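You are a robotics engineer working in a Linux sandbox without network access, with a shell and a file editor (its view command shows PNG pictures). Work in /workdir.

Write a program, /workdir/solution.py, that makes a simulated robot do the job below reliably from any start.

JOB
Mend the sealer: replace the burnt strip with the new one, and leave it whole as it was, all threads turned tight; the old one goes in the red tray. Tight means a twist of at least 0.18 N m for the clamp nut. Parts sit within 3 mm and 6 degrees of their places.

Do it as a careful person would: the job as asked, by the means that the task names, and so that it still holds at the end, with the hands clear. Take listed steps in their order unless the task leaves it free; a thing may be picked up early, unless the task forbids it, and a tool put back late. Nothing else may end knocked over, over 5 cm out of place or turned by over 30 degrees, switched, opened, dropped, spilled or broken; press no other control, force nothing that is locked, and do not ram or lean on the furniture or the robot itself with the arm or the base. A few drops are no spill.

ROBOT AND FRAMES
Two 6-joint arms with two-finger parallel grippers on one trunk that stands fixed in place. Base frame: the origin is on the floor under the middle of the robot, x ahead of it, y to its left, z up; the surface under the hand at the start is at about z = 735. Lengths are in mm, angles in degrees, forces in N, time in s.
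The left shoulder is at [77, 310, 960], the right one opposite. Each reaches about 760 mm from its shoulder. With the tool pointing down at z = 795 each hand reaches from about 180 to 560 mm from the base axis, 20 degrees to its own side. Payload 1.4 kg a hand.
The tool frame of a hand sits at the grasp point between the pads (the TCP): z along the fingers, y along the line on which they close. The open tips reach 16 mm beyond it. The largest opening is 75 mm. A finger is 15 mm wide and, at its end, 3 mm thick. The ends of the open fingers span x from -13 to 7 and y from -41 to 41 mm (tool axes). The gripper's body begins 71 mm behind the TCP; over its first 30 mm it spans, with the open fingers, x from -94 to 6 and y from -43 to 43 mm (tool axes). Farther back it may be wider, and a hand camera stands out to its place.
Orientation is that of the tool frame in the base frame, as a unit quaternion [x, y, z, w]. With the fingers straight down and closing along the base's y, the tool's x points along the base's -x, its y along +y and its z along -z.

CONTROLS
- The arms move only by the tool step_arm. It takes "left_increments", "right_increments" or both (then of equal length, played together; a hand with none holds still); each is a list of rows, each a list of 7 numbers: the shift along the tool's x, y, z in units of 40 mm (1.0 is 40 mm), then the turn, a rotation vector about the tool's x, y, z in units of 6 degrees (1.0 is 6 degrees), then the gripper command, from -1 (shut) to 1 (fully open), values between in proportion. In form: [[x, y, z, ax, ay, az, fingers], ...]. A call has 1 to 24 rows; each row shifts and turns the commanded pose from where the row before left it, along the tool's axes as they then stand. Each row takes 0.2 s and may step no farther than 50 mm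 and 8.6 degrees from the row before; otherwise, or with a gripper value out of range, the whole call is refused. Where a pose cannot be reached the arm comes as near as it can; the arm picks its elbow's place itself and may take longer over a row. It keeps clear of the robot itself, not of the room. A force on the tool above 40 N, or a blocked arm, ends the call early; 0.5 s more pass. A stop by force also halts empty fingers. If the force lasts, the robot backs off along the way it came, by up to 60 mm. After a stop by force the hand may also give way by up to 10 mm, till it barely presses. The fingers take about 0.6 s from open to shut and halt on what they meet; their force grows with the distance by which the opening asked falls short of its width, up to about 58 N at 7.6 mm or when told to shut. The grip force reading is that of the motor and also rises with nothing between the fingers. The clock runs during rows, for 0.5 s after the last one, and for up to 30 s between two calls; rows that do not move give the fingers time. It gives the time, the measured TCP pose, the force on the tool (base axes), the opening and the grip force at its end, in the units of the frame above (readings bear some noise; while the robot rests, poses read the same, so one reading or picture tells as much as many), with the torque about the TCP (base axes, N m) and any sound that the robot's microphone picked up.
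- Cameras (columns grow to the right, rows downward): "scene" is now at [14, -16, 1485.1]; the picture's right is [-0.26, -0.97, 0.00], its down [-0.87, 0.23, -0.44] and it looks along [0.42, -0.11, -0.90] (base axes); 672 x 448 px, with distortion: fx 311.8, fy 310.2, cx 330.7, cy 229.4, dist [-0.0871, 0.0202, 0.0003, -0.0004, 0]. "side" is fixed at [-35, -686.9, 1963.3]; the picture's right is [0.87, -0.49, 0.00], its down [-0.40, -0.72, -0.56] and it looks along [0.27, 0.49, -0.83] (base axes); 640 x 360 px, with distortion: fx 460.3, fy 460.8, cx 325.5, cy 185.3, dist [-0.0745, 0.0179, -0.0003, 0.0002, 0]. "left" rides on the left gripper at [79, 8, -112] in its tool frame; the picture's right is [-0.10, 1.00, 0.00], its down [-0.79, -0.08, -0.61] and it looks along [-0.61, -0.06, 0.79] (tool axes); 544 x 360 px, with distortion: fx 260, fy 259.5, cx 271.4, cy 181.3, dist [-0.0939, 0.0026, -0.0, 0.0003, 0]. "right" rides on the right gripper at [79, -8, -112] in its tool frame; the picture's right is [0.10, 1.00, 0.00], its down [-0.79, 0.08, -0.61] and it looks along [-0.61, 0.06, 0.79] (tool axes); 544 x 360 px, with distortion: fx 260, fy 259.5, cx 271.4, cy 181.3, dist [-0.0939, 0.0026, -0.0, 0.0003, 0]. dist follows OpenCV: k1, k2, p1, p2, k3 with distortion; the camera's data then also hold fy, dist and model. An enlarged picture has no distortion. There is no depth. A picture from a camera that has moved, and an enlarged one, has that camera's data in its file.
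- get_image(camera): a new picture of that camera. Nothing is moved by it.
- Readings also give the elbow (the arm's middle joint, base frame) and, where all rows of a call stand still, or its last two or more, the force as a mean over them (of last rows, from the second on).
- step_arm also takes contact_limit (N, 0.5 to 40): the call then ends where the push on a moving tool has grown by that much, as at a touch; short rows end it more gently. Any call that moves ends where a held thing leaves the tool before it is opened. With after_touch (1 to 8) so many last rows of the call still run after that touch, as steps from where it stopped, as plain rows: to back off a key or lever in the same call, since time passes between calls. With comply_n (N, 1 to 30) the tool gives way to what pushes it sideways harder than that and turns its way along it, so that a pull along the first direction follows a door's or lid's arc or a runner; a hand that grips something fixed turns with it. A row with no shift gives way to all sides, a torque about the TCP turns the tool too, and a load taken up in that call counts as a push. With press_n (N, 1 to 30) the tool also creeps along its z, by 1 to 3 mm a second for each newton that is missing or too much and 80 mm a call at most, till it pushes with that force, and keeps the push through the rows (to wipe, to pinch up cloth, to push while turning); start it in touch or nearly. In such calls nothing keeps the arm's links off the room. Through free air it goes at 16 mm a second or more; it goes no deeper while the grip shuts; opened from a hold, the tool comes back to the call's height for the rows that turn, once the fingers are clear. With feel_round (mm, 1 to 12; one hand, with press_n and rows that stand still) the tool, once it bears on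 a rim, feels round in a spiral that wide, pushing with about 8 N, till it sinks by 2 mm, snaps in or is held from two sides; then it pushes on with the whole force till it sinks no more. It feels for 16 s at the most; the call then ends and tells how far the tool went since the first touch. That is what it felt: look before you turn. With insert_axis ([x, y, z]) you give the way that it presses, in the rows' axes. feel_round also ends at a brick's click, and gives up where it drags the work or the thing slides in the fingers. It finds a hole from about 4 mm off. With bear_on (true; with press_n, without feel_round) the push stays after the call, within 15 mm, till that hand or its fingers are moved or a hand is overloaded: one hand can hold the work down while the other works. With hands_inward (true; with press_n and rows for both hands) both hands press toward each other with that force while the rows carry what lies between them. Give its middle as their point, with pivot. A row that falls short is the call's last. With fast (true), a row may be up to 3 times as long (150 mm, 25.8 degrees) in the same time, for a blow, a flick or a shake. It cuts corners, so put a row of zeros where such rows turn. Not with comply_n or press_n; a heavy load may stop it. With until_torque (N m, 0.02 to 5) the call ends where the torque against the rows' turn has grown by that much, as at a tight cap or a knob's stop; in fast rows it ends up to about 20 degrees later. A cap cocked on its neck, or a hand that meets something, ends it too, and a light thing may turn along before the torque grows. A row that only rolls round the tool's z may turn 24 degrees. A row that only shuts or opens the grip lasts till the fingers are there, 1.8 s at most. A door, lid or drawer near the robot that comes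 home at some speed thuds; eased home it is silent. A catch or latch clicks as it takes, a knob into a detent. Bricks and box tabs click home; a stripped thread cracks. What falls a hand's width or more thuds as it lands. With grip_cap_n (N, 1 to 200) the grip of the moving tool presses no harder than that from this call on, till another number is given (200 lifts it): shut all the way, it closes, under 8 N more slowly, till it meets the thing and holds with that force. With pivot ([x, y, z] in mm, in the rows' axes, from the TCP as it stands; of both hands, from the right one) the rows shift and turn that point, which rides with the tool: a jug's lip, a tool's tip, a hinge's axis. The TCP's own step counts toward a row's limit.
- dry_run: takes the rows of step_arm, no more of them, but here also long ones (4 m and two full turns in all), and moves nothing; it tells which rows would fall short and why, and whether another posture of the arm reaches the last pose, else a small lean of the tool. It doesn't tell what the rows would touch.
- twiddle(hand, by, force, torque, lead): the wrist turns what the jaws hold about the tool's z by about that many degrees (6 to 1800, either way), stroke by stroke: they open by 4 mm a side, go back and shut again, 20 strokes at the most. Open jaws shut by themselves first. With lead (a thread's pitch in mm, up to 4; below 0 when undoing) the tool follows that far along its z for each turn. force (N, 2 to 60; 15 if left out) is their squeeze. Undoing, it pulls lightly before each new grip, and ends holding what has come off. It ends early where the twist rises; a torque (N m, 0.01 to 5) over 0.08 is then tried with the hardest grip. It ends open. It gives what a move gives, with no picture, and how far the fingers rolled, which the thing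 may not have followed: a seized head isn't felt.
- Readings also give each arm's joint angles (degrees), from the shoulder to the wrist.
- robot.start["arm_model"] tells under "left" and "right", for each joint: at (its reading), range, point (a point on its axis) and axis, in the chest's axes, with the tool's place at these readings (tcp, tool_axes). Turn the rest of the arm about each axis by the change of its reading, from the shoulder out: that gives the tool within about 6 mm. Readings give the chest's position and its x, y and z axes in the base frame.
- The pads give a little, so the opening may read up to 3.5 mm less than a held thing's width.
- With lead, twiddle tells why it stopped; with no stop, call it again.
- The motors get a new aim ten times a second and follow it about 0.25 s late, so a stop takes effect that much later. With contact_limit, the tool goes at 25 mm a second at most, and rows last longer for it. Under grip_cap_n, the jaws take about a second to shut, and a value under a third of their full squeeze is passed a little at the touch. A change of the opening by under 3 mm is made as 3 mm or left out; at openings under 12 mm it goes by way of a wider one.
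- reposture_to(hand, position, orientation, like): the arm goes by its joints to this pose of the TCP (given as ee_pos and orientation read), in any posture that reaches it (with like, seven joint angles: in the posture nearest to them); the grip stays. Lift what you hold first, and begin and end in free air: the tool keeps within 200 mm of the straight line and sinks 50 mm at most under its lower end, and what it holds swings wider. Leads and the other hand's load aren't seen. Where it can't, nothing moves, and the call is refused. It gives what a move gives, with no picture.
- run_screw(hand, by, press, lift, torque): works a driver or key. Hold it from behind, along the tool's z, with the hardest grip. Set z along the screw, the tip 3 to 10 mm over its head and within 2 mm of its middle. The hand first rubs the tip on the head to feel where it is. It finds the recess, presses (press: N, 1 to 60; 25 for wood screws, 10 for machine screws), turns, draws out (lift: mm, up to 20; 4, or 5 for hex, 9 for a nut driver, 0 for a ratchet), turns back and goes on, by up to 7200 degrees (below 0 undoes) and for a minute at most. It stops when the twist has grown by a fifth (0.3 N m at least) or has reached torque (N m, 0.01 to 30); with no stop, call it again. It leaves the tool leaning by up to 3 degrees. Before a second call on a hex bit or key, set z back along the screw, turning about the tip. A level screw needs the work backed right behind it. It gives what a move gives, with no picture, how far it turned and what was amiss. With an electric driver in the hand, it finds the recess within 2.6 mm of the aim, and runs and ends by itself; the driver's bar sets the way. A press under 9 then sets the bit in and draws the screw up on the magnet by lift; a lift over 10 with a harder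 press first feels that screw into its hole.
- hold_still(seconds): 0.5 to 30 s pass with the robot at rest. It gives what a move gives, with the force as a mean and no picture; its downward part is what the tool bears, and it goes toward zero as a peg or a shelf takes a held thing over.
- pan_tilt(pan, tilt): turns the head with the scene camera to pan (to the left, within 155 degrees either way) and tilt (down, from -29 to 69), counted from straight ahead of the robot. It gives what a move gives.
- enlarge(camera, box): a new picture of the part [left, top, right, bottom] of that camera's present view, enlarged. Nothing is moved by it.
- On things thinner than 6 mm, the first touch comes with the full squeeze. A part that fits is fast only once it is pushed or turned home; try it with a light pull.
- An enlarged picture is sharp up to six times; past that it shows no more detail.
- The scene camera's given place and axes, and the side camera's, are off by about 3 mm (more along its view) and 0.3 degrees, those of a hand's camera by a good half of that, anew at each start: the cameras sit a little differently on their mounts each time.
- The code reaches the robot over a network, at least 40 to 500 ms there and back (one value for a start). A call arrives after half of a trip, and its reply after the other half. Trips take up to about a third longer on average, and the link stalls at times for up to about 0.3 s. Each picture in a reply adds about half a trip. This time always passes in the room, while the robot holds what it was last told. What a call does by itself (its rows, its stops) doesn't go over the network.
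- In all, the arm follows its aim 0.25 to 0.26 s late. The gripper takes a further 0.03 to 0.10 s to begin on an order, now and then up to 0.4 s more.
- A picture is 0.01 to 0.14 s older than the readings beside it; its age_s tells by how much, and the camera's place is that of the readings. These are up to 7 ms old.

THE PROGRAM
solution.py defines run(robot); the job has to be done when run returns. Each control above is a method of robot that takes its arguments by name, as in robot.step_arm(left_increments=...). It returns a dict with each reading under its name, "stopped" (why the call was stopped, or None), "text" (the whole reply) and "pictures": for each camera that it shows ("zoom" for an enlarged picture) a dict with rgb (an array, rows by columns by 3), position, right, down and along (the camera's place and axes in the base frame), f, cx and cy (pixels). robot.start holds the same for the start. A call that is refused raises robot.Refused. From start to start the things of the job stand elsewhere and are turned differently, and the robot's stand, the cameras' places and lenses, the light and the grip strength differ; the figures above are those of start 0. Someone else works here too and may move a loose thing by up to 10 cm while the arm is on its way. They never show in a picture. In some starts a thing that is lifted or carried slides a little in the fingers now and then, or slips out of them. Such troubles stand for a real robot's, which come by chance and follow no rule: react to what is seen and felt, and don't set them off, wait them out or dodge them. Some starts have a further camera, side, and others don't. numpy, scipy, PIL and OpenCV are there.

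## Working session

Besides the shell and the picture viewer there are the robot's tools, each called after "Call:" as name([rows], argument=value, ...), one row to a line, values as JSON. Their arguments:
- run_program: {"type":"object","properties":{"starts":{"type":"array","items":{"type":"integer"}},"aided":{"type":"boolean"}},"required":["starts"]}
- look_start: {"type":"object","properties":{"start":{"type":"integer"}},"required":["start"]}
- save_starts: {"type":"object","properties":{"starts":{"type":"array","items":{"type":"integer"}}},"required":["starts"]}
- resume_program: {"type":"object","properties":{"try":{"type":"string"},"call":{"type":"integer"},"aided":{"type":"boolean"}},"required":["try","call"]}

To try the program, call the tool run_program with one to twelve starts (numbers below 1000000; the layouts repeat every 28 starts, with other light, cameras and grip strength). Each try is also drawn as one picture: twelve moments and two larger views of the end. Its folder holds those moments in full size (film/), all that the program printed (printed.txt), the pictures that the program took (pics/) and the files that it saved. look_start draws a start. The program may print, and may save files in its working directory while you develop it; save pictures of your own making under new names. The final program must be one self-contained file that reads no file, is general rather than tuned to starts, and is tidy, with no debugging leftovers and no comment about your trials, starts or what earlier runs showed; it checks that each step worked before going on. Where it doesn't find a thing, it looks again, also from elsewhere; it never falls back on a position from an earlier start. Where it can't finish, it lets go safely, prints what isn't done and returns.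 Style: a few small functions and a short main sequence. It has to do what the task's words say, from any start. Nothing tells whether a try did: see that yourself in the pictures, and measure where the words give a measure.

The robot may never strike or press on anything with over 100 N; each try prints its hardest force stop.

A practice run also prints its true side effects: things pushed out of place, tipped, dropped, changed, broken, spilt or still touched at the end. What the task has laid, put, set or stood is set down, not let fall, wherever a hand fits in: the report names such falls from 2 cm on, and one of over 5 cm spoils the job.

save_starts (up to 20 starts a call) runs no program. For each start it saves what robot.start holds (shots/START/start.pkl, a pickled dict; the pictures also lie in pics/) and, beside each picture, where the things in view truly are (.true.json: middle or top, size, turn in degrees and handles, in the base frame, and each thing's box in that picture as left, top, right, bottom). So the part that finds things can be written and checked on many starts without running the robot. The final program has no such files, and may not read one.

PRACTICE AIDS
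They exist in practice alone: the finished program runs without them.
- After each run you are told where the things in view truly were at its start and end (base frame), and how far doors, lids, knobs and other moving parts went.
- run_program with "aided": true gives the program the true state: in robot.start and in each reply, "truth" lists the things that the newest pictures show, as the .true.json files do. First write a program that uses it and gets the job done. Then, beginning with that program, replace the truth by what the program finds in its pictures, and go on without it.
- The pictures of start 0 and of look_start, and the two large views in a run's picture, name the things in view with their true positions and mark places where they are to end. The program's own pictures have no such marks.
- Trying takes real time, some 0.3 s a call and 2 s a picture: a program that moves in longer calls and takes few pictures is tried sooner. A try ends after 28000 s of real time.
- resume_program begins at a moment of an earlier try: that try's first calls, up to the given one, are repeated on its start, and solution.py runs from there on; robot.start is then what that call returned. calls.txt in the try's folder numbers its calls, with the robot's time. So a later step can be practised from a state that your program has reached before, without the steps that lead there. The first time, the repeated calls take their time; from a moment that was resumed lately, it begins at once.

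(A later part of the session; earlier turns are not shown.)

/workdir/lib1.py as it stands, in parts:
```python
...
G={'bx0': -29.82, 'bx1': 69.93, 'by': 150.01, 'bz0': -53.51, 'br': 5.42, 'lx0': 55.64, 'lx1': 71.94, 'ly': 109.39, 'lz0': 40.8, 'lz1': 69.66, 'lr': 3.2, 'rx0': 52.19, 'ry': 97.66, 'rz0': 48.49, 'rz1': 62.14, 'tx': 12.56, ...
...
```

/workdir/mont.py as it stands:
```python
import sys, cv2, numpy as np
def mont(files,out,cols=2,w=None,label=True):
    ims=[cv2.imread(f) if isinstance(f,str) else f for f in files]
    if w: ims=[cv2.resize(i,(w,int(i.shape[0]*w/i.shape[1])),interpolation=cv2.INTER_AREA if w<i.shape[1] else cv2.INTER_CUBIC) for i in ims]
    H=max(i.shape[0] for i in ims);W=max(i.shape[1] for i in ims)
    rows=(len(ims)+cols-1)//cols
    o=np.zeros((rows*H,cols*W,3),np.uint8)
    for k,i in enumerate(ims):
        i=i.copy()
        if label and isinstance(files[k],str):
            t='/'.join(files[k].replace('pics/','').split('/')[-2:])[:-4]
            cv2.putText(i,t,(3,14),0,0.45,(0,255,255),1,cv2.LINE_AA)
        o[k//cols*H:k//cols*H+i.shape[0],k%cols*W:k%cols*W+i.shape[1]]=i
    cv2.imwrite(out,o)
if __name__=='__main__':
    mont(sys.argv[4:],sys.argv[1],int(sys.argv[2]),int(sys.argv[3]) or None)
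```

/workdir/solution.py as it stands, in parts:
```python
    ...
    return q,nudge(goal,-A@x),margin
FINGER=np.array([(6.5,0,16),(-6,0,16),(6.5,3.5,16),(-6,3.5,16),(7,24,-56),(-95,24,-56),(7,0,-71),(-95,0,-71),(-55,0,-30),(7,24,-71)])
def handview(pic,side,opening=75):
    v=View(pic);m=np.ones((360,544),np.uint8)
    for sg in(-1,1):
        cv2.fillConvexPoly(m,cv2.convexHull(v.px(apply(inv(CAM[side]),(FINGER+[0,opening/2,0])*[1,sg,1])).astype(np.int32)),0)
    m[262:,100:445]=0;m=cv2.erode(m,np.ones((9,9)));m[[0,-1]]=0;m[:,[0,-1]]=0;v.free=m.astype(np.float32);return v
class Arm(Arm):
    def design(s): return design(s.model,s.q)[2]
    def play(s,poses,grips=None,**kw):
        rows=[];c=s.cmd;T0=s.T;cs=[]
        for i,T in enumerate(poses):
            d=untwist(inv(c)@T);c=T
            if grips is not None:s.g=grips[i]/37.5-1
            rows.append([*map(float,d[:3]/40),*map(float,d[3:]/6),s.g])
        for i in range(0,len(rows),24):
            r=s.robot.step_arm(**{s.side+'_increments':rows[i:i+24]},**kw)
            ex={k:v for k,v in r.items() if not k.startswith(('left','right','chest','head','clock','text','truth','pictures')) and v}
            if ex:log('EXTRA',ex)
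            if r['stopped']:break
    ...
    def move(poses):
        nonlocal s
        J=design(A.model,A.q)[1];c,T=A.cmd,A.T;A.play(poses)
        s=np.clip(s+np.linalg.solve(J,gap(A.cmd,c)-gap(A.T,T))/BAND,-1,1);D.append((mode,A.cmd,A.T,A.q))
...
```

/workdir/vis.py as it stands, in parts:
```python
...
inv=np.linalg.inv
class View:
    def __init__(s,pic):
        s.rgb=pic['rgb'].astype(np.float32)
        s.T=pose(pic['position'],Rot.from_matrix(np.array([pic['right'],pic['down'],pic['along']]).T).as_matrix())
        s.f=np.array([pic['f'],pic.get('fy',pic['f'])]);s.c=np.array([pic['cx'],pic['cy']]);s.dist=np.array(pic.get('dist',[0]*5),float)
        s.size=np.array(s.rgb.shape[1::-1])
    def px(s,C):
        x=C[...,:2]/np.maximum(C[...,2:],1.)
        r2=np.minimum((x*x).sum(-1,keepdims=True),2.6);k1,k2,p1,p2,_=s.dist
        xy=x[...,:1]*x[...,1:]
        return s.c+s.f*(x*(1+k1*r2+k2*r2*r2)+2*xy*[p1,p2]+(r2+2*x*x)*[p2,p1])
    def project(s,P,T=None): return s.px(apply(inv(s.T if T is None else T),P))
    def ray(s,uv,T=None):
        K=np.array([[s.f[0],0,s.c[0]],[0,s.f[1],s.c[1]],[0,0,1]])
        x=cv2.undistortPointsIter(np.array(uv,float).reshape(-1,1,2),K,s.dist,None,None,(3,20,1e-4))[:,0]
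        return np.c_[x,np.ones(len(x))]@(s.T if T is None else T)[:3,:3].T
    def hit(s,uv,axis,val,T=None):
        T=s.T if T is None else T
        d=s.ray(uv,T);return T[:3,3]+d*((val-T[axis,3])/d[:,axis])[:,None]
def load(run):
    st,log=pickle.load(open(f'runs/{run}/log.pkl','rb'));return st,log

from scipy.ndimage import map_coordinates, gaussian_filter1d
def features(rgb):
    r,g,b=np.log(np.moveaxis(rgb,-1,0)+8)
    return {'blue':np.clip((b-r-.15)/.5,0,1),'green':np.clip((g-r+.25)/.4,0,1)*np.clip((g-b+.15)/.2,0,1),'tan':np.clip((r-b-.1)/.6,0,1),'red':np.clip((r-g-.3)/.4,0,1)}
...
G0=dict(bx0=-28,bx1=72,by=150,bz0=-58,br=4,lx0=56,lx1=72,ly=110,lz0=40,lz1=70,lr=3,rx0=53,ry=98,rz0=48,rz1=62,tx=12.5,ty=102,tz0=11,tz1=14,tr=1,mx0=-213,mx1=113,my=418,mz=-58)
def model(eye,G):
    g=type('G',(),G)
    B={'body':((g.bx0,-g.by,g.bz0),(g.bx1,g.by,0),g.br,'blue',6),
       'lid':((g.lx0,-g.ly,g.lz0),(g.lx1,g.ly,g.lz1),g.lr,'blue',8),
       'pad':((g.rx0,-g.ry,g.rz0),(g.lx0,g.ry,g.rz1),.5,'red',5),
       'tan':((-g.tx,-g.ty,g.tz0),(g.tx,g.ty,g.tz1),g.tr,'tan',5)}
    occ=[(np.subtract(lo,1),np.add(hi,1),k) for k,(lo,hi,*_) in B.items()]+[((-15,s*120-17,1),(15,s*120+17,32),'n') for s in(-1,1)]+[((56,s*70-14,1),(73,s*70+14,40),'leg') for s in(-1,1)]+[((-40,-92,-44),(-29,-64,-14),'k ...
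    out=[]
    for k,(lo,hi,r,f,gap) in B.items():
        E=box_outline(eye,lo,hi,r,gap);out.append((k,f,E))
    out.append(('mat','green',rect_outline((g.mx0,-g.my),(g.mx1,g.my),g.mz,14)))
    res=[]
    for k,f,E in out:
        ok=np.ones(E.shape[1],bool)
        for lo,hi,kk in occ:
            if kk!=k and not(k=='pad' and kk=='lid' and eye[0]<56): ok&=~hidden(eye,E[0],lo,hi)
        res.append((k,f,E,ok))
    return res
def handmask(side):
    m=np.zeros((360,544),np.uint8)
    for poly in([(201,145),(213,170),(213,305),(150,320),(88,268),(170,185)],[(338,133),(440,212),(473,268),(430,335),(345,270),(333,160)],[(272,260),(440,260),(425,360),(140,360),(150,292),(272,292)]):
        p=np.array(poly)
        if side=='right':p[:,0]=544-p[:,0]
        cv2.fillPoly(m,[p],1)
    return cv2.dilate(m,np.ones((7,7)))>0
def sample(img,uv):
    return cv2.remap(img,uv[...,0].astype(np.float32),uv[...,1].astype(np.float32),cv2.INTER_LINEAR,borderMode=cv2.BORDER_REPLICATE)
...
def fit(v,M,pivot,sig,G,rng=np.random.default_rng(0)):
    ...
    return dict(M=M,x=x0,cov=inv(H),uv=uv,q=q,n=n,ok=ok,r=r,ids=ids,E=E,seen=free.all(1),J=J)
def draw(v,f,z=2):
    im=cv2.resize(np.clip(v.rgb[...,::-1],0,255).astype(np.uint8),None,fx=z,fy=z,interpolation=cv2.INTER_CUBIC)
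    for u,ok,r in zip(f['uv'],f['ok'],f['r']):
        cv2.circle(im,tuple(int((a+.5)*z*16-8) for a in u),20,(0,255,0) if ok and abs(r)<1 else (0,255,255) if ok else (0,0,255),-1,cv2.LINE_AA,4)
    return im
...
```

```bash
cd /workdir && mkdir -p src && cat > src/geom.py <<'EOF'
import itertools

import cv2
import numpy as np
from numpy.linalg import inv, norm
from scipy.ndimage import gaussian_filter1d
from scipy.spatial.transform import Rotation


class Failed(Exception):
    """A step could not be done."""


# ---------------------------------------------------------------- poses (4 x 4; mm and degrees)

def unit(v):
    return v / (norm(v, axis=-1, keepdims=True) + 1e-12)


def pose(position=(0, 0, 0), axes=np.eye(3)):
    T = np.eye(4)
    T[:3, :3], T[:3, 3] = axes, position
    return T


def twist(x):
    return pose(x[:3], cv2.Rodrigues(np.radians(np.array(x[3:6], float)))[0])


def untwist(T):
    return np.r_[T[:3, 3], np.degrees(Rotation.from_matrix(T[:3, :3]).as_rotvec())]


def at(x=0, y=0, z=0, yaw=0):
    return twist([x, y, z, 0, 0, yaw])


def apply(T, points):
    return np.asarray(points) @ T[:3, :3].T + T[:3, 3]


def nudge(T, x):
    """T shifted and turned about its own origin, in the outer frame's axes."""
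    return pose(T[:3, 3] + x[:3], twist(x)[:3, :3] @ T[:3, :3])


def gap(A, B):
    """The nudge that takes B to A."""
    return np.r_[A[:3, 3] - B[:3, 3], untwist(A @ inv(B))[3:]]


def raised(T, height):
    return pose((0, 0, height)) @ T


def yaw_of(T):
    return np.degrees(np.arctan2(T[1, 0], T[0, 0]))

EOF
cat > src/arm.py <<'EOF'

# ---------------------------------------------------------------- arms

# The hand frame sits between the fingertips, with z up while the tool leans 20 degrees toward
# its camera; that lean keeps the gripper off the sealer's lid.
HAND = twist([0, 0, 16, 0, 20, 0]) @ pose(axes=np.diag([-1., 1, -1]))
CAMERA = {'left': inv(HAND) @ twist([79.01, 7.76, -111.57, -28.45, -31.39, 91.78]),
          'right': inv(HAND) @ twist([78.84, -7.73, -112.47, -30.57, -27.74, 81.08])}
JOINTS = [0, 1, 3, 4, 5, 6]
FRICTION = np.array([.15, .55, .4, .2, .15, .2])  # degrees by which a moving joint trails


class Arm:
    """An arm, with a running estimate of how its true pose differs from its readings."""

    def __init__(self, robot, side):
        self.robot, self.side = robot, side
        self.sign = 1 if side == 'left' else -1
        model = robot.start['arm_model'][side]
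        self.zero, self.points, self.axes, self.range = (
            np.array(model[key], float)[JOINTS] for key in ('at', 'point', 'axis', 'range'))
        self.range[2, 0] = 20
        self.chest = pose(robot.start['chest position'], np.transpose(robot.start['chest axes']))
        self.end = pose(model['tcp'], np.transpose(model['tool_axes'])) @ HAND
        # Joint offsets, sag under gravity, a fixed shift, and play that changes with each move.
        self.error = np.zeros(19)
        self.doubt = np.diag(np.square([2] * 5 + [3, .5, .5, 1, 1] + [3] * 3 + [1] * 3 + [.2] * 3))
        self.read(robot.start)
        self.command, self.gape = self.reading, self.opening

    def read(self, reply):
        mine = lambda key: np.array(reply[f'{self.side}_{key}'], float)
        self.reading = pose(mine('ee_pos'), Rotation.from_quat(mine('orientation')).as_matrix()) @ HAND
        self.joints, self.opening = mine('joint angles')[JOINTS], float(mine('opening'))
        self.force, self.moment = mine('force'), mine('moment')

    def chain(self, joints):
        """The hand's pose, its Jacobian, and the effect of each error term on it."""
        T, points, axes = self.chest, [], []
        for point, axis, angle in zip(self.points, self.axes, joints - self.zero):
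            points.append(apply(T, point))
            axes.append(T[:3, :3] @ axis)
            T = T @ twist(np.r_[point, axis * angle]) @ pose(-point)
        T, points, axes = T @ self.end, np.array(points), np.array(axes)
        J = np.c_[np.radians(np.cross(axes, T[:3, 3] - points)), axes].T
        lever = (np.cross(apply(T, [-12, 0, 150]) - points, [0, 0, -.01]) * axes).sum(1)
        return T, J, np.c_[J, (J * lever)[:, 1:5], np.eye(6)[:, :3], np.eye(6)]

    def hand(self):
        return nudge(self.reading, self.chain(self.joints)[2] @ self.error)

    def solve(self, goal, joints=None):
        """Joint angles for a hand pose, and how far they stay from their limits."""
        if joints is None:
            bearing = np.degrees(np.arctan2(goal[1, 3] - self.sign * 300, goal[0, 3] - 60))
            joints = np.r_[-self.sign * bearing, 30, 90, 55, 90, self.sign * (yaw_of(goal) - bearing)]
        for _ in range(15):
            T, J, A = self.chain(joints)
            miss = gap(goal, nudge(T, A @ self.error))
            joints = joints + np.clip(np.linalg.solve(J.T @ J + 1e-3 * np.eye(6), J.T @ miss), -15, 15)
            if abs(miss).max() < .3:
                return joints, min((joints - self.range[:, 0]).min(), (self.range[:, 1] - joints).min())
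        return joints, -90

    def margin(self, *goals):
        return min(self.solve(goal)[1] for goal in goals)

    def play(self, commands, fast=False, **options):
        """Sends commanded hand poses as rows. Returns why the arm stopped, if it did."""
        rows, before = [], self.reading
        limit = [90] * 3 + [16] * 3 if fast else [28] * 3 + [8.4] * 3
        for command in commands:
            start, step = self.command, gap(command, self.command)
            parts = int(max(norm(step[:3]) / limit[0], norm(step[3:]) / limit[3])) + 1
            for k in range(1, parts + 1):
                last, self.command = self.command, nudge(start, step * k / parts)
                row = untwist(HAND @ inv(last) @ self.command @ inv(HAND)) / [40, 40, 40, 6, 6, 6]
                rows.append([*row.tolist(), min(1, self.gape / 37.5 - 1)])
        if fast:
            options['fast'] = True
        for i in range(0, len(rows), 24):
            reply = self.robot.step_arm(**{self.side + '_increments': rows[i:i + 24]}, **options)
            self.read(reply)
            stopped = reply['stopped'] or ('out of reach' in reply['text'] and 'out of reach')
            if stopped:
                log('STOP', reply['text'])
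                self.command = self.reading
                break
        moved = min(1, norm(gap(self.reading, before)) / 15)
        self.doubt[13:, 13:] += moved * np.diag(np.square([.7, .7, .5, .12, .12, .15]))
        return stopped

    def follow(self, goals, free=True, **options):
        """Moves through true hand poses, leading each joint by its friction."""
        joints, commands = self.solve(self.hand(), self.joints)[0], []
        for goal in goals:
            last, joints = joints, self.solve(goal, joints)[0]
            _, J, A = self.chain(joints)
            commands.append(nudge(goal, J @ (FRICTION * np.clip((joints - last) / .15, -1, 1)) - A @ self.error))
        before = self.reading
        stopped = self.play(commands, **options)
        if free and not stopped:
            # The robot doesn't tell its commanded pose; in free air the readings show where it is.
            lag = np.linalg.solve(J, gap(self.command, self.reading))
            moving = (abs(np.linalg.solve(J, gap(self.reading, before))) > .2) & (abs(joints - last) > .1)
            due = np.where(moving, FRICTION * np.sign(joints - last), np.clip(lag, -FRICTION, FRICTION))
            self.command = nudge(self.command, J @ (due - lag) * .5)
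        return stopped

    def go(self, goal, pace=25, **options):
        start, end = untwist(self.hand()), untwist(goal)
        count = int(max(norm((end - start)[:3]) / pace, norm((end - start)[3:]) / 7.5)) + 1
        return self.follow([twist(x) for x in np.linspace(start, end, count + 1)[1:]], **options)

    def settle(self, goal, tolerance=1., tries=6):
        for k in range(tries):
            if norm(gap(goal, self.hand())[:3] * [1, 1, .6]) < tolerance:
                break
            self.go(goal, pace=8)
        log('   settle', k, gap(goal, self.hand()))

    def relax(self):
        self.play([self.reading])

    def grip(self, gape, force=200):
        self.gape = gape
        self.play([self.command] * 2, grip_cap_n=force)
        log('   grip', gape, self.opening)
        return self.opening

EOF
cat > src/dev.py <<'EOF'

import pickle, json, os
np.set_printoptions(precision=2, suppress=True, linewidth=200)
LOG = open('log.txt', 'w')
class Proxy:
    n = 0; last = {}; truth = {}
    def __init__(s, robot): s.robot = robot; s.start = robot.start; s.Refused = robot.Refused; Proxy.last = robot.start
    def __getattr__(s, name):
        def call(**kw):
            r = getattr(s.robot, name)(**kw); Proxy.n += 1
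            if 'clock' in r: Proxy.last = r
            if r.get('pictures') and 'truth' in r: Proxy.truth = r['truth']
            return r
        return call
    def __reduce__(s): return (str, ('robot',))
def log(*a): print('[%d %.0f]' % (Proxy.n, Proxy.last.get('clock', 0)), *a, file=LOG, flush=True)
def things(*names): return [(t['name'], t['centre'], t['yaw'], t['tilt']) for t in Proxy.truth if 'centre' in t and any(n in t['name'] for n in names)]
def save(tag, state):
    pickle.dump((Proxy.n, state), open(f'ck_{tag}.pkl', 'wb')); log('CHECKPOINT', tag, 'call', Proxy.n)
EOF
cat > src/oldvis.py <<'EOF'
EOF
python3 - <<'EOF'
v=open('/workdir/vis.py').read()
a=v.index('class View');b=v.index('def load');c=v.index('def features');d=v.index('G0=dict');e=v.index('def model');f=v.index('def handmask');g=v.index('def sample');h=v.index('def draw')
s='Rot=Rotation\n'+v[a:b]+v[c:d]+v[e:f].replace("    out=[]\n","    out=[]\n    if not G.get('cover',1):del B['tan']\n")+v[g:h]
l=open('/workdir/lib1.py').read().split('\n')[1]
s+=l+'''
FINGER=np.array([(6.5,0,16),(-6,0,16),(6.5,3.5,16),(-6,3.5,16),(7,24,-56),(-95,24,-56),(7,0,-71),(-95,0,-71),(-55,0,-30),(7,24,-71)])
def handview(pic,side,opening=75):
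    v=View(pic);m=np.ones((360,544),np.uint8)
    for sg in(-1,1):
        cv2.fillConvexPoly(m,cv2.convexHull(v.px(apply(inv(HAND@CAMERA[side]),(FINGER+[0,opening/2,0])*[1,sg,1])).astype(np.int32)),0)
    m[262:,100:445]=0;m=cv2.erode(m,np.ones((9,9)));m[[0,-1]]=0;m[:,[0,-1]]=0;v.free=m.astype(np.float32);return v
def look(s,S):
    r=s.robot.get_image(camera=s.side);v=handview(r['pictures'][s.side],s.side,s.opening);A=s.chain(s.joints)[2];T=s.hand();cov=A@s.doubt@A.T
    f=fit(v,inv(T@CAMERA[s.side])@S,apply(inv(S),T[:3,3]),np.sqrt(np.diag(cov))*1.5,G)
    e=gap(S@inv(f['M'])@inv(CAMERA[s.side]),T);K=s.doubt@A.T@inv(cov+f['cov']);s.error=s.error+K@e;s.doubt=s.doubt-K@A@s.doubt
    log('look',e,(f['ok']&(abs(f['r'])<1)).sum(),'tip',gap(s.hand(),S)[:3])
    KEEP.append((Proxy.n,s.side,r['pictures'][s.side],s.hand(),s.opening,Proxy.truth))
    return v
KEEP=[]
def zoom(s,box=(200,100,344,195)):
    r=s.robot.enlarge(camera=s.side,box=list(box));KEEP.append((Proxy.n,s.side,r['pictures']['zoom'],s.hand(),s.opening,Proxy.truth));log('zoom')
'''
open('/workdir/src/oldvis.py','w').write(s)
EOF
cat > exp.py <<'EOF'
def show(A,S,tag): log(tag,'tip',gap(A.hand(),S)[:3],'lag',gap(A.command,A.reading),'F',A.force,'M',A.moment,'open',A.opening)
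def setdown(A,goal):
    A.go(raised(goal,25));A.go(raised(goal,-4),pace=5,free=False);log('down',gap(A.hand(),goal),A.force);A.relax();A.grip(42);A.go(raised(goal,40));zoom(A,(130,0,410,185));A.go(raised(goal,120))
def run(robot):
    robot=Proxy(robot)
    c=np.array([t for t in robot.start['truth'] if t['name']=='strip cover'][0]['centre']);S=pose([c[0],c[1],804])
    L,R=Arm(robot,'left'),Arm(robot,'right')
    for A in(R,L):
        sg=A.sign;N=S@at(0,sg*120);A.gape=42
        A.go(N@at(-30,0,110,-sg*20));look(A,S)
        ok=[y for y in range(-100,101,5) if A.margin(N@at(0,0,20,y),N@at(0,0,50,y))>9];a,b=ok[0],ok[-1]
        if sg<0:a=max(a,b-180)
        else:b=min(b,a+180)
        log('range',a,b)
        A.go(N@at(0,0,60,b));look(A,S);A.go(N@at(0,0,50,a));look(A,S)
        z=20;A.settle(N@at(0,0,45,a));A.settle(N@at(0,0,z,a));look(A,S)
        for k in range(30):
            A.settle(N@at(0,0,z,a),1.5,3);A.grip(0,30);z0=A.hand()[2,3]
            A.follow([N@at(0,0,z,y) for y in np.linspace(a,b,23)[1:]],free=False);show(A,S,'turned')
            if k%4==0:look(A,S);log(things('nut'))
            A.go(N@at(0,0,z+10,b),free=False);show(A,S,'pull')
            if A.hand()[2,3]>z0+5:break
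            A.go(N@at(0,0,z,b),free=False);A.grip(42);z+=(b-a)/360
            A.follow([N@at(0,0,z,y) for y in np.linspace(b,a,13)[1:]],fast=True);show(A,S,'back')
        look(A,S);log(things('nut'));zoom(A);A.go(N@at(0,0,z+30,b));A.go(N@at(0,0,z+30,0));look(A,S);zoom(A,(200,70,344,195));log(things('nut'))
        spot=S@(at(-20,-300,-53) if sg<0 else at(-110,200,-53))
        A.go(N@at(0,0,70,0));A.go(raised(spot,120));setdown(A,spot)
        A.go(N@at(0,0,60,0));look(A,S);zoom(A,(200,20,344,150))
        A.settle(N@at(0,0,45,0));A.settle(N@at(0,0,8,0));look(A,S);zoom(A);A.grip(0,20);zoom(A)
        A.go(N@at(0,0,50,0),pace=5,free=False);show(A,S,'collar');look(A,S);zoom(A,(200,40,344,195));log(things('collar'))
        spot=S@(at(-20,-230,-54) if sg<0 else at(-50,200,-54))
        A.go(N@at(0,0,70,0));A.go(raised(spot,120));setdown(A,spot)
        A.go(S@at(-150,sg*330,170,0));save('collar'+A.side,(S,L,R))
        pickle.dump(KEEP,open('keep.pkl','wb'))
    A=R;A.gape=42
    A.go(S@at(0,-65,70,90));look(A,S);zoom(A,(200,0,344,120));A.settle(S@at(0,-65,30,90));look(A,S);A.settle(S@at(0,-65,5,90));look(A,S);zoom(A,(200,0,344,120));A.grip(0,40)
    A.go(S@at(0,-65,45,90),pace=4,free=False);show(A,S,'cover');look(A,S);log(things('cover'));zoom(A,(200,0,344,120));A.go(S@at(0,-65,60,90))
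    G['cover']=0
    spot=S@at(-110,-65,-53,90);A.go(raised(spot,115));setdown(A,spot);save('cover',(S,L,R))
    for p in((0,-45,45,90),(0,-45,15,90),(0,-100,25,0),(0,-90,15,45),(-10,-20,60,0)):
        A.go(S@at(*p));look(A,S);zoom(A,(130,0,410,185));log(Proxy.truth)
    A.go(S@at(-150,-330,170,0))
    robot.pan_tilt(pan=np.degrees(np.arctan2(S[1,3],S[0,3])),tilt=58);KEEP.append((Proxy.n,'scene',robot.get_image(camera='scene')['pictures']['scene'],None,None,Proxy.truth))
    save('open',(S,L,R));pickle.dump(KEEP,open('keep.pkl','wb'))
EOF
cat src/geom.py src/dev.py src/arm.py src/oldvis.py exp.py > solution.py; cd tmp && python3 - <<'EOF'
import pickle,time
exec(open('../solution.py').read())
class Rb: start=pickle.load(open('../shots/0/start.pkl','rb'))
for side in('left','right'):
    A=Arm(Rb,side);print(gap(A.reading,A.chain(A.joints)[0]));S=pose([445,-50,804]);N=S@at(0,A.sign*120)
    t=time.time();print([(y,int(A.margin(N@at(0,0,20,y)))) for y in range(-100,101,20)],time.time()-t)
    print(A.margin(S@at(-20,-300,-53)),A.margin(S@at(-110,200,-53)),A.margin(S@at(-150,A.sign*330,170)),A.margin(S@at(-110,-65,-53,90)), untwist(CAMERA[side]))
EOF
```

```text
[ 0.38  0.11  0.27  0.07 -0.03 -0.09]
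[(-100, 35), (-80, 44), (-60, 50), (-40, 54), (-20, 53), (0, 50), (20, 43), (40, 34), (60, 24), (80, 3), (100, -16)] 0.010305643081665039
-90 41.066242856123665 27.398941660641235 -90 [-117.88    7.76   92.85   97.02   86.85   49.91]
[ 0.74  0.07 -0.16 -0.   -0.01 -0.07]
[(-100, -4), (-80, 15), (-60, 36), (-40, 46), (-20, 53), (0, 57), (20, 59), (40, 57), (60, 52), (80, 45), (100, 34)] 0.010005474090576172
53.93560632254807 33.0795284249248 27.15748192940419 49.813305097052776 [-118.02   -7.73   93.76   87.31   97.52   51.75]
```

Call:
run_program(starts=[0], aided=true)

```text
start 0: the program crashed; ended at 230 s after 136 calls; force stops 0; side effects: none; picture: runs/014_start0/film.png
truly, at the start (base frame, mm): new strip middle [310.0, -320.0, 759.0], turned -90.0 degrees; strip cover middle [445.0, -50.0, 811.0], turned -90.0 degrees; clamp collar middle [445.0, 70.0, 813.0], turned -90.0 degrees; clamp collar middle [445.0, -170.0, 813.0], turned -90.0 degrees; clamp nut middle [445.0, 70.0, 826.0], turned -90.0 degrees; clamp nut middle [445.0, -170.0, 826.0], turned -90.0 degrees; red tray top [415.0, 280.0, 750.0], turned -90.0 degrees; scrap tray middle [415.0, 280.0, 759.0], turned -90.0 degrees
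truly, at the end (base frame, mm): new strip middle [310.0, -320.0, 759.0], turned -90.0 degrees; strip cover middle [445.0, -50.0, 811.0], turned -90.0 degrees; clamp collar middle [445.0, 70.0, 813.0], turned -90.0 degrees; clamp collar middle [416.0, -279.0, 751.0], turned -89.0 degrees; clamp nut middle [445.0, 70.0, 826.0], turned -90.0 degrees; clamp nut middle [427.0, -349.0, 753.0], turned -14.0 degrees; red tray top [415.0, 280.0, 750.0], turned -90.0 degrees; scrap tray middle [415.0, 280.0, 759.0], turned -90.0 degrees; green work board middle [395.0, -50.0, 744.0], turned -90.0 degrees; bag sealer middle [462.0, -50.0, 810.0], turned -90.0 degrees
Traceback (most recent call last):
  File "solution.py", line 378, in run
    A.go(S@at(-150,sg*330,170,0));save('collar'+A.side,(S,L,R))
                                  ~~~~^^^^^^^^^^^^^^^^^^^^^^^^^
  File "solution.py", line 77, in save
    pickle.dump((Proxy.n, state), open(f'ck_{tag}.pkl', 'wb')); log('CHECKPOINT', tag, 'call', Proxy.n)
    ~~~~~~~~~~~^^^^^^^^^^^^^^^^^^^^^^^^^^^^^^^^^^^^^^^^^^^^^^^
_pickle.PicklingError: Can't pickle <class '<run_path>.Arm'>: import of module '<run_path>' failed
```

```bash
cd /workdir; cut -c1-230 runs/014_start0/log.txt | grep -v "grip \|back\|settle" | head -150
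```

```text
[2 3] look [-1.77  3.01  7.28  0.78 -2.86  0.31] 236 tip [ -35.31 -117.38  116.29]
[2 3] range -80 100
[4 7] look [-0.76 -2.29 -6.02 -0.18 -0.42 -0.13] 173 tip [  -0.9  -122.39   55.61]
[6 12] look [ 0.83  3.18 -0.3  -0.07  0.37 -0.14] 126 tip [   2.83 -117.12   49.76]
[11 17] look [-0.67  1.06 -0.17  0.02  0.14  0.07] 125 tip [  -0.8  -118.95   18.72]
[16 27] turned tip [  -0.14 -117.44   21.54] lag [ 0.45 -2.48 -3.53 -0.57  0.31  0.59] F [-3.8  0.8 -1.2] M [-0.06  0.18 -0.05] open 25.6
[17 27] look [-0.65 -3.06  0.52  0.26 -0.26 -0.21] 130 tip [  -0.7  -120.3    22.04]
[17 27] [('clamp nut', [445.0, 70.0, 826.0], -90.0, 0), ('clamp nut', [445.0, -170.0, 827.0], 86.0, 0)]
[18 28] pull tip [  -2.13 -119.02   22.65] lag [ 3.53 -0.07  8.94 -0.61 -0.35  0.25] F [-6.7 -1.1 -5.7] M [ 0.17 -0.13 -0.08] open 25.6
[23 40] turned tip [  -0.76 -119.78   21.44] lag [ 1.1  -0.12 -2.92  0.03  0.39  0.44] F [-7.7 -0.7  0. ] M [ 0.07 -0.3  -0.06] open 25.6
[24 40] pull tip [  -1.42 -119.7    22.31] lag [ 4.34  0.09 13.5   0.1  -0.75 -0.28] F [ 1.5  0.8 -7.2] M [-0.02  0.22 -0.05] open 25.6
[30 54] turned tip [  -0.89 -119.26   21.48] lag [ 1.24 -0.61 -2.52  0.05  0.2   0.57] F [-4.4 -0.7  1.5] M [-0.17  0.07 -0.04] open 25.6
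[31 54] pull tip [  -1.84 -119.18   22.35] lag [ 4.94 -0.91 13.88  0.08 -0.95 -0.2 ] F [-3.7 -0.3 -7.9] M [-0.07  0.05 -0.09] open 25.6
[36 66] turned tip [  -0.6  -120.34   21.34] lag [ 1.    0.47 -1.9   0.26  0.28 -0.25] F [-6.4 -0.9  0.3] M [-0.01 -0.27 -0.06] open 25.6
[37 67] pull tip [  -0.52 -120.35   21.66] lag [ 3.03  1.16 15.22  0.49 -0.64 -0.62] F [ 2.7  1.1 -6.1] M [-0.12 -0.13  0.02] open 25.6
[42 80] turned tip [  -0.43 -120.97   22.68] lag [ 0.8   1.1  -2.67  0.42  0.57  0.04] F [-1.3  0.2 -0.3] M [-0.18 -0.3  -0.05] open 25.6
[43 80] look [-0.32 -0.34 -0.19  0.21  0.03 -0.01] 124 tip [  -0.75 -121.29   22.53]
[43 80] [('clamp nut', [445.0, 70.0, 826.0], -90.0, 0), ('clamp nut', [445.0, -170.0, 829.0], 86.0, 0)]
[44 81] pull tip [  -1.54 -120.92   22.96] lag [ 3.87  2.4  14.39  0.58 -0.75 -0.41] F [-4.6 -1.2 -7.6] M [ 0.03 -0.01 -0.05] open 25.6
[49 93] turned tip [  -0.81 -120.95   22.65] lag [ 1.21  1.12 -2.19  0.74  0.27 -0.03] F [-5.9 -1.5  0.4] M [-0.07 -0.22 -0.04] open 25.6
[50 94] pull tip [  -1.81 -121.76   23.12] lag [ 4.76  1.99 14.71  0.93 -0.83 -0.24] F [-3.2 -0.2 -8.2] M [-0.11 -0.14 -0.09] open 25.6
[55 106] turned tip [  -0.66 -122.36   22.2 ] lag [ 1.06  2.51 -1.18  0.73  0.4   0.16] F [-6.9 -1.6  1. ] M [-0.19 -0.08 -0.04] open 25.6
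[56 107] pull tip [  -1.26 -122.08   22.96] lag [ 3.85  3.34 15.43  1.01 -0.57 -0.12] F [-0.1 -0.2 -7.3] M [-0.09 -0.02 -0.07] open 25.6
[61 119] turned tip [  -0.67 -121.3    23.75] lag [ 1.06  1.4  -2.22  0.31  0.46  0.1 ] F [-4.9 -0.5  0.5] M [-0.11 -0.08 -0.06] open 25.6
[62 120] pull tip [  -2.02 -120.61   24.59] lag [ 4.41  2.02 14.31  0.74 -0.66 -0.08] F [-8.5 -1.2 -7.9] M [-0.05 -0.01 -0.05] open 25.6
[67 132] turned tip [  -0.7  -121.08   23.8 ] lag [ 1.1   1.21 -1.82  0.34  0.29  0.16] F [-5.3 -0.4 -0.4] M [-0.07 -0.06 -0.09] open 25.6
[68 132] look [ 0.02 -0.35  0.09  0.01 -0.17 -0.07] 123 tip [  -0.67 -121.42   23.87]
[68 132] [('clamp nut', [445.0, 70.0, 826.0], -90.0, 0), ('clamp nut', [445.0, -170.0, 831.0], 86.0, 0)]
[69 133] pull tip [  -1.78 -121.05   24.35] lag [ 4.28  2.54 15.06  0.7  -0.64  0.23] F [-1.6 -0.6 -7. ] M [-0.1   0.01 -0.03] open 25.6
[74 145] turned tip [  -0.56 -121.71   23.4 ] lag [ 0.99  1.89 -1.02  0.85  0.05 -0.04] F [-7.8 -0.9  0.7] M [-0.08 -0.35 -0.04] open 25.6
[75 146] pull tip [  -1.59 -122.22   23.99] lag [ 4.29  2.86 15.8   1.11 -1.08 -0.33] F [-5.2  0.  -6.8] M [-0.09 -0.18 -0.06] open 25.6
[80 157] turned tip [  -0.77 -120.91   24.57] lag [ 1.16  1.03 -1.56  0.22  0.6  -0.16] F [-9.5 -0.9  0.5] M [-0.02 -0.41 -0.08] open 25.6
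[81 158] pull tip [  -2.08 -120.83   25.45] lag [ 4.43  1.97 14.97  0.57 -0.72 -0.55] F [-7.4 -1.5 -8.4] M [-0.04 -0.07 -0.03] open 25.6
[86 170] turned tip [  -0.73 -121.3    25.57] lag [ 1.13  1.46 -2.12  0.75  0.28  0.  ] F [-5.  -1.1 -0.2] M [ 0.01 -0.26  0.  ] open 25.6
[87 171] pull tip [  -1.88 -121.     26.54] lag [ 4.73  1.34 14.29  1.02 -0.84 -0.53] F [-0.9 -0.4 -7.5] M [-0.1  -0.05 -0.03] open 25.6
[92 183] turned tip [  -0.34 -121.58   25.48] lag [ 0.72  1.69 -1.43  0.49  0.63  0.25] F [-2.6  0.  -0.1] M [-0.04 -0.03 -0.02] open 25.6
[93 183] look [ 0.1  -0.02 -0.13  0.12  0.15  0.07] 125 tip [  -0.25 -121.59   25.38]
[93 183] [('clamp nut', [445.0, 70.0, 826.0], -90.0, 0), ('clamp nut', [446.0, -170.0, 833.0], 86.0, 1)]
[94 184] pull tip [  -1.6  -121.06   33.08] lag [ 3.97  2.6   8.22  0.51 -1.   -0.02] F [-0.1  0.5 -2.7] M [-0.05 -0.06 -0.02] open 25.6
[95 184] look [-0.15 -0.44  0.1  -0.03  0.12 -0.16] 129 tip [  -1.74 -121.49   33.17]
[95 184] [('clamp nut', [445.0, 70.0, 826.0], -90.0, 0), ('clamp nut', [444.0, -170.0, 841.0], 86.0, 1)]
[96 184] zoom
[99 189] look [-0.27  1.32  0.35 -0.29 -0.18  0.09] 275 tip [   1.37 -119.73   56.77]
[100 189] zoom
[100 189] [('clamp nut', [445.0, 70.0, 826.0], -90.0, 0), ('clamp nut', [448.0, -170.0, 864.0], -14.0, 0)]
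[104 196] down [ 1.24  0.01 -1.9   0.06  0.06 -0.06] [-0.2  0.8  3.5]
[108 199] zoom
[111 203] look [-0.19  0.7   0.31  0.    0.03  0.08] 281 tip [  -0.52 -119.19   62.37]
[112 203] zoom
[120 211] look [ 0.14 -0.43  0.67  0.12 -0.31  0.1 ] 217 tip [  -0.08 -120.52   17.58]
[121 211] zoom
[123 214] zoom
[124 217] collar tip [   5.9  -119.07   20.56] lag [-3.41  0.2  35.01  0.11 -0.02  0.45] F [ 1.2  0.  -1.8] M [-0.02 -0.08  0.05] open 25.2
[125 217] look [-0.08  0.07 -1.4  -0.13  0.01 -0.12] 223 tip [   5.81 -119.     19.2 ]
[126 217] zoom
[126 217] [('clamp collar', [445.0, 70.0, 813.0], -90.0, 0), ('clamp collar', [445.0, -170.0, 825.0], -90.0, 1)]
[130 223] down [-1.17  1.08 -0.24 -0.12  0.24 -0.24] [-3.1 -0.5  6.5]
[134 226] zoom
```

```bash
cd /workdir && cut -c1-230 runs/014_start0/log.txt | head -32; echo ...;  cut -c1-230 runs/014_start0/log.txt | tail -26; ls runs/014_start0/pics | grep png | tr '\n' ' '
```

```text
[2 3] look [-1.77  3.01  7.28  0.78 -2.86  0.31] 236 tip [ -35.31 -117.38  116.29]
[2 3] range -80 100
[4 7] look [-0.76 -2.29 -6.02 -0.18 -0.42 -0.13] 173 tip [  -0.9  -122.39   55.61]
[6 12] look [ 0.83  3.18 -0.3  -0.07  0.37 -0.14] 126 tip [   2.83 -117.12   49.76]
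[8 14]    settle 2 [ 0.56 -0.16  0.64 -0.07 -0.05  0.13]
[10 17]    settle 2 [ 0.12 -0.08  1.09  0.    0.15 -0.07]
[11 17] look [-0.67  1.06 -0.17  0.02  0.14  0.07] 125 tip [  -0.8  -118.95   18.72]
[14 20]    settle 2 [ 0.24 -0.44  0.28  0.01 -0.12 -0.1 ]
[15 21]    grip 0 25.6
[16 27] turned tip [  -0.14 -117.44   21.54] lag [ 0.45 -2.48 -3.53 -0.57  0.31  0.59] F [-3.8  0.8 -1.2] M [-0.06  0.18 -0.05] open 25.6
[17 27] look [-0.65 -3.06  0.52  0.26 -0.26 -0.21] 130 tip [  -0.7  -120.3    22.04]
[17 27] [('clamp nut', [445.0, 70.0, 826.0], -90.0, 0), ('clamp nut', [445.0, -170.0, 827.0], 86.0, 0)]
[18 28] pull tip [  -2.13 -119.02   22.65] lag [ 3.53 -0.07  8.94 -0.61 -0.35  0.25] F [-6.7 -1.1 -5.7] M [ 0.17 -0.13 -0.08] open 25.6
[20 30]    grip 42 41.6
[21 33] back tip [   0.38 -120.46   21.38] lag [-0.05  0.68 -2.64  0.07  0.22 -0.17] F [-5.3 -2.6 -0.4] M [ 0.02 -0.01  0.05] open 41.6
[21 33]    settle 0 [-0.38  0.46 -0.88  0.1  -0.18  0.11]
[22 34]    grip 0 25.6
[23 40] turned tip [  -0.76 -119.78   21.44] lag [ 1.1  -0.12 -2.92  0.03  0.39  0.44] F [-7.7 -0.7  0. ] M [ 0.07 -0.3  -0.06] open 25.6
[24 40] pull tip [  -1.42 -119.7    22.31] lag [ 4.34  0.09 13.5   0.1  -0.75 -0.28] F [ 1.5  0.8 -7.2] M [-0.02  0.22 -0.05] open 25.6
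[26 43]    grip 42 41.6
[27 46] back tip [  -0.24 -122.6    21.95] lag [ 0.13  2.15 -2.63  0.02  0.33 -0.12] F [-4.1 -2.5 -0.2] M [-0.04 -0.04  0.05] open 41.6
[28 46]    settle 1 [-0.15  1.38 -0.88  0.08  0.14  0.05]
[29 48]    grip 0 25.6
[30 54] turned tip [  -0.89 -119.26   21.48] lag [ 1.24 -0.61 -2.52  0.05  0.2   0.57] F [-4.4 -0.7  1.5] M [-0.17  0.07 -0.04] open 25.6
[31 54] pull tip [  -1.84 -119.18   22.35] lag [ 4.94 -0.91 13.88  0.08 -0.95 -0.2 ] F [-3.7 -0.3 -7.9] M [-0.07  0.05 -0.09] open 25.6
[33 56]    grip 42 41.6
[34 59] back tip [  -0.08 -120.54   20.94] lag [ 0.15  0.82 -1.88 -0.02  0.29 -0.17] F [-6.7 -3.1 -0.5] M [-0.06 -0.05  0.04] open 41.6
[34 59]    settle 0 [ 0.08  0.54  0.56 -0.06 -0.03  0.07]
[35 61]    grip 0 25.6
[36 66] turned tip [  -0.6  -120.34   21.34] lag [ 1.    0.47 -1.9   0.26  0.28 -0.25] F [-6.4 -0.9  0.3] M [-0.01 -0.27 -0.06] open 25.6
[37 67] pull tip [  -0.52 -120.35   21.66] lag [ 3.03  1.16 15.22  0.49 -0.64 -0.62] F [ 2.7  1.1 -6.1] M [-0.12 -0.13  0.02] open 25.6
[39 69]    grip 42 41.6
...
[93 183] [('clamp nut', [445.0, 70.0, 826.0], -90.0, 0), ('clamp nut', [446.0, -170.0, 833.0], 86.0, 1)]
[94 184] pull tip [  -1.6  -121.06   33.08] lag [ 3.97  2.6   8.22  0.51 -1.   -0.02] F [-0.1  0.5 -2.7] M [-0.05 -0.06 -0.02] open 25.6
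[95 184] look [-0.15 -0.44  0.1  -0.03  0.12 -0.16] 129 tip [  -1.74 -121.49   33.17]
[95 184] [('clamp nut', [445.0, 70.0, 826.0], -90.0, 0), ('clamp nut', [444.0, -170.0, 841.0], 86.0, 1)]
[96 184] zoom
[99 189] look [-0.27  1.32  0.35 -0.29 -0.18  0.09] 275 tip [   1.37 -119.73   56.77]
[100 189] zoom
[100 189] [('clamp nut', [445.0, 70.0, 826.0], -90.0, 0), ('clamp nut', [448.0, -170.0, 864.0], -14.0, 0)]
[104 196] down [ 1.24  0.01 -1.9   0.06  0.06 -0.06] [-0.2  0.8  3.5]
[106 198]    grip 42 41.6
[108 199] zoom
[111 203] look [-0.19  0.7   0.31  0.    0.03  0.08] 281 tip [  -0.52 -119.19   62.37]
[112 203] zoom
[113 204]    settle 1 [ 0.27  0.55 -0.14 -0.03 -0.03  0.21]
[119 211]    settle 5 [ 0.2   0.13 -8.85 -0.13  0.17 -0.39]
[120 211] look [ 0.14 -0.43  0.67  0.12 -0.31  0.1 ] 217 tip [  -0.08 -120.52   17.58]
[121 211] zoom
[122 214]    grip 0 25.2
[123 214] zoom
[124 217] collar tip [   5.9  -119.07   20.56] lag [-3.41  0.2  35.01  0.11 -0.02  0.45] F [ 1.2  0.  -1.8] M [-0.02 -0.08  0.05] open 25.2
[125 217] look [-0.08  0.07 -1.4  -0.13  0.01 -0.12] 223 tip [   5.81 -119.     19.2 ]
[126 217] zoom
[126 217] [('clamp collar', [445.0, 70.0, 813.0], -90.0, 0), ('clamp collar', [445.0, -170.0, 825.0], -90.0, 1)]
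[130 223] down [-1.17  1.08 -0.24 -0.12  0.24 -0.24] [-3.1 -0.5  6.5]
[132 225]    grip 42 42.0
[134 226] zoom
000_left.png 000_right.png 000_scene.png 000_side.png 002_right.png 005_right.png 008_right.png 013_right.png 021_right.png 055_right.png 087_right.png 117_right.png 119_right.png 120_zoom.png 123_right.png 124_zoom.png 133_zoom.png 136_right.png 137_zoom.png 146_right.png 147_zoom.png 149_zoom.png 152_right.png 153_zoom.png 161_zoom.png 
```

```bash
cd /workdir && python3 mont.py tmp/a.png 3 520 $(ls runs/014_start0/pics/*.png | tail -12)
```

```text
(no output)
```

View /workdir/tmp/a.png

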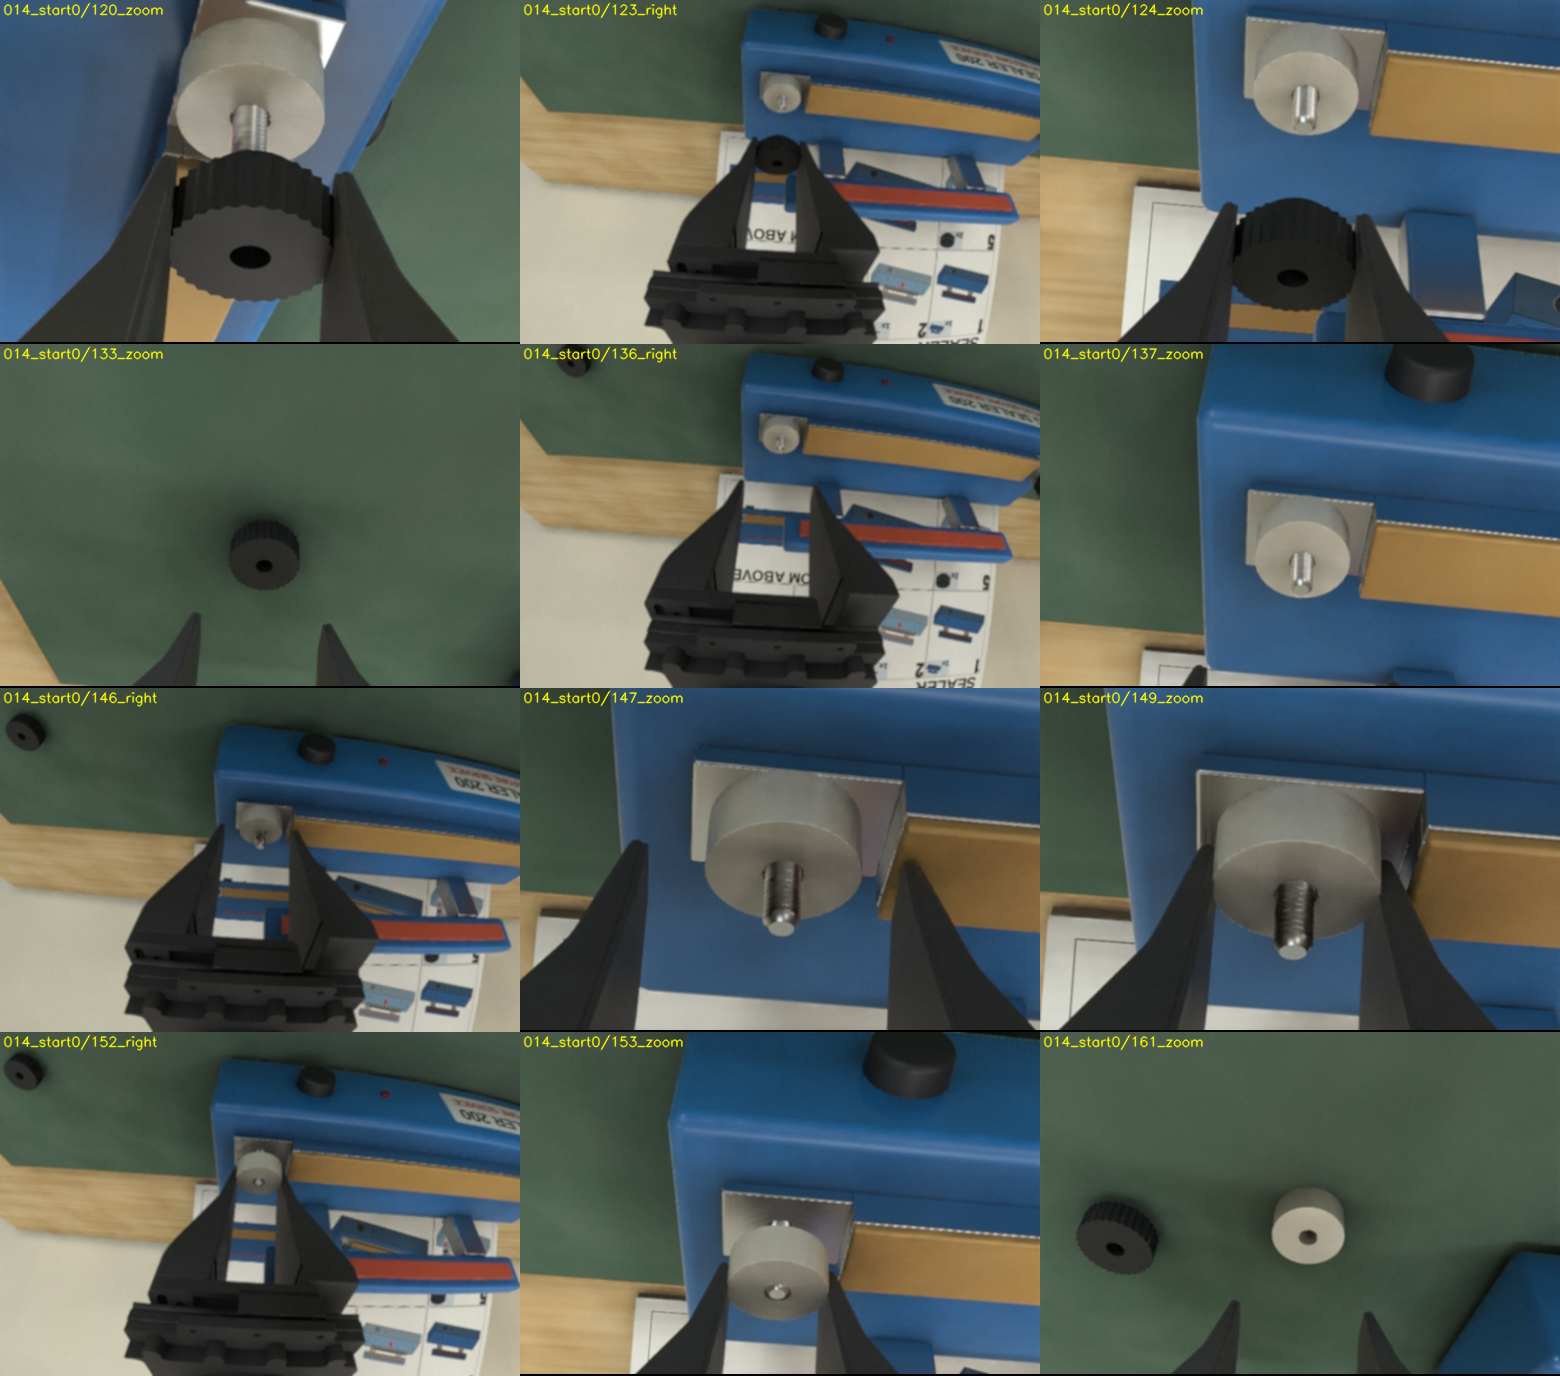

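```bash
cd /workdir && python3 - <<'EOF'
s=open('src/dev.py').read()
s=s[:s.index('def save(')]+'''def save(tag, **state):
    dump = lambda o: ('OBJ', type(o).__name__, {k: dump(v) for k, v in vars(o).items() if k != 'robot'}) if type(o).__module__ == Proxy.__module__ else {k: dump(v) for k, v in o.items()} if type(o) is dict else [dump(v) for v in o] if type(o) is list else o
    pickle.dump((Proxy.n, dump(state)), open(f'ck_{tag}.pkl', 'wb')); log('CHECKPOINT', tag, 'call', Proxy.n)
def restore(path, robot):
    def load(o):
        if type(o) is tuple and o and isinstance(o[0], str) and o[0] == 'OBJ':
            x = object.__new__(globals()[o[1]]); vars(x).update(load(o[2])); x.robot = robot; return x
        return {k: load(v) for k, v in o.items()} if type(o) is dict else [load(v) for v in o] if type(o) is list else o
    Proxy.n, state = pickle.load(open(path, 'rb')); return load(state)
'''
open('src/dev.py','w').write(s)
s=open('src/arm.py').read()
s=s.replace("""            self.command = nudge(self.command, J @ (due - lag) * .5)
""","""            if norm((J @ (due - lag))[:3]) < 7 or len(goals) > 4:
                self.command = nudge(self.command, J @ (due - lag) * .5)
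""")
open('src/arm.py','w').write(s)
s=open('exp.py').read()
s=s.replace("c=np.array([t for t in robot.start['truth'] if t['name']=='strip cover'][0]['centre']);S=pose([c[0],c[1],804])","S=pose([445,-50,804]);Proxy.n=136;log(list(robot.start));robot.start=dict(pickle.load(open('/workdir/shots/0/start.pkl','rb')),**robot.start)")
s=s.replace("for A in(R,L):","for A in(L,):")
s=s.replace("A.settle(N@at(0,0,45,0));A.settle(N@at(0,0,8,0))","A.go(N@at(0,0,45,-90));look(A,S);A.settle(N@at(0,0,35,-90));A.settle(N@at(0,0,8,-90))").replace("A.go(N@at(0,0,50,0),pace=5","A.go(N@at(0,0,50,-90),pace=5")
s=s.replace("save('collar'+A.side,(S,L,R))","save('collar'+A.side,S=S,L=L,R=R)").replace("save('cover',(S,L,R))","save('cover',S=S,L=L,R=R)").replace("save('open',(S,L,R))","save('open',S=S,L=L,R=R)")
s=s.replace("A=R;A.gape=42\n","A=R;A.gape=42;A.go(S@at(-30,-120,110,20));look(A,S)\n")
open('exp.py','w').write(s)
EOF
cat src/geom.py src/dev.py src/arm.py src/oldvis.py exp.py > solution.py
```

```text
(no output)
```

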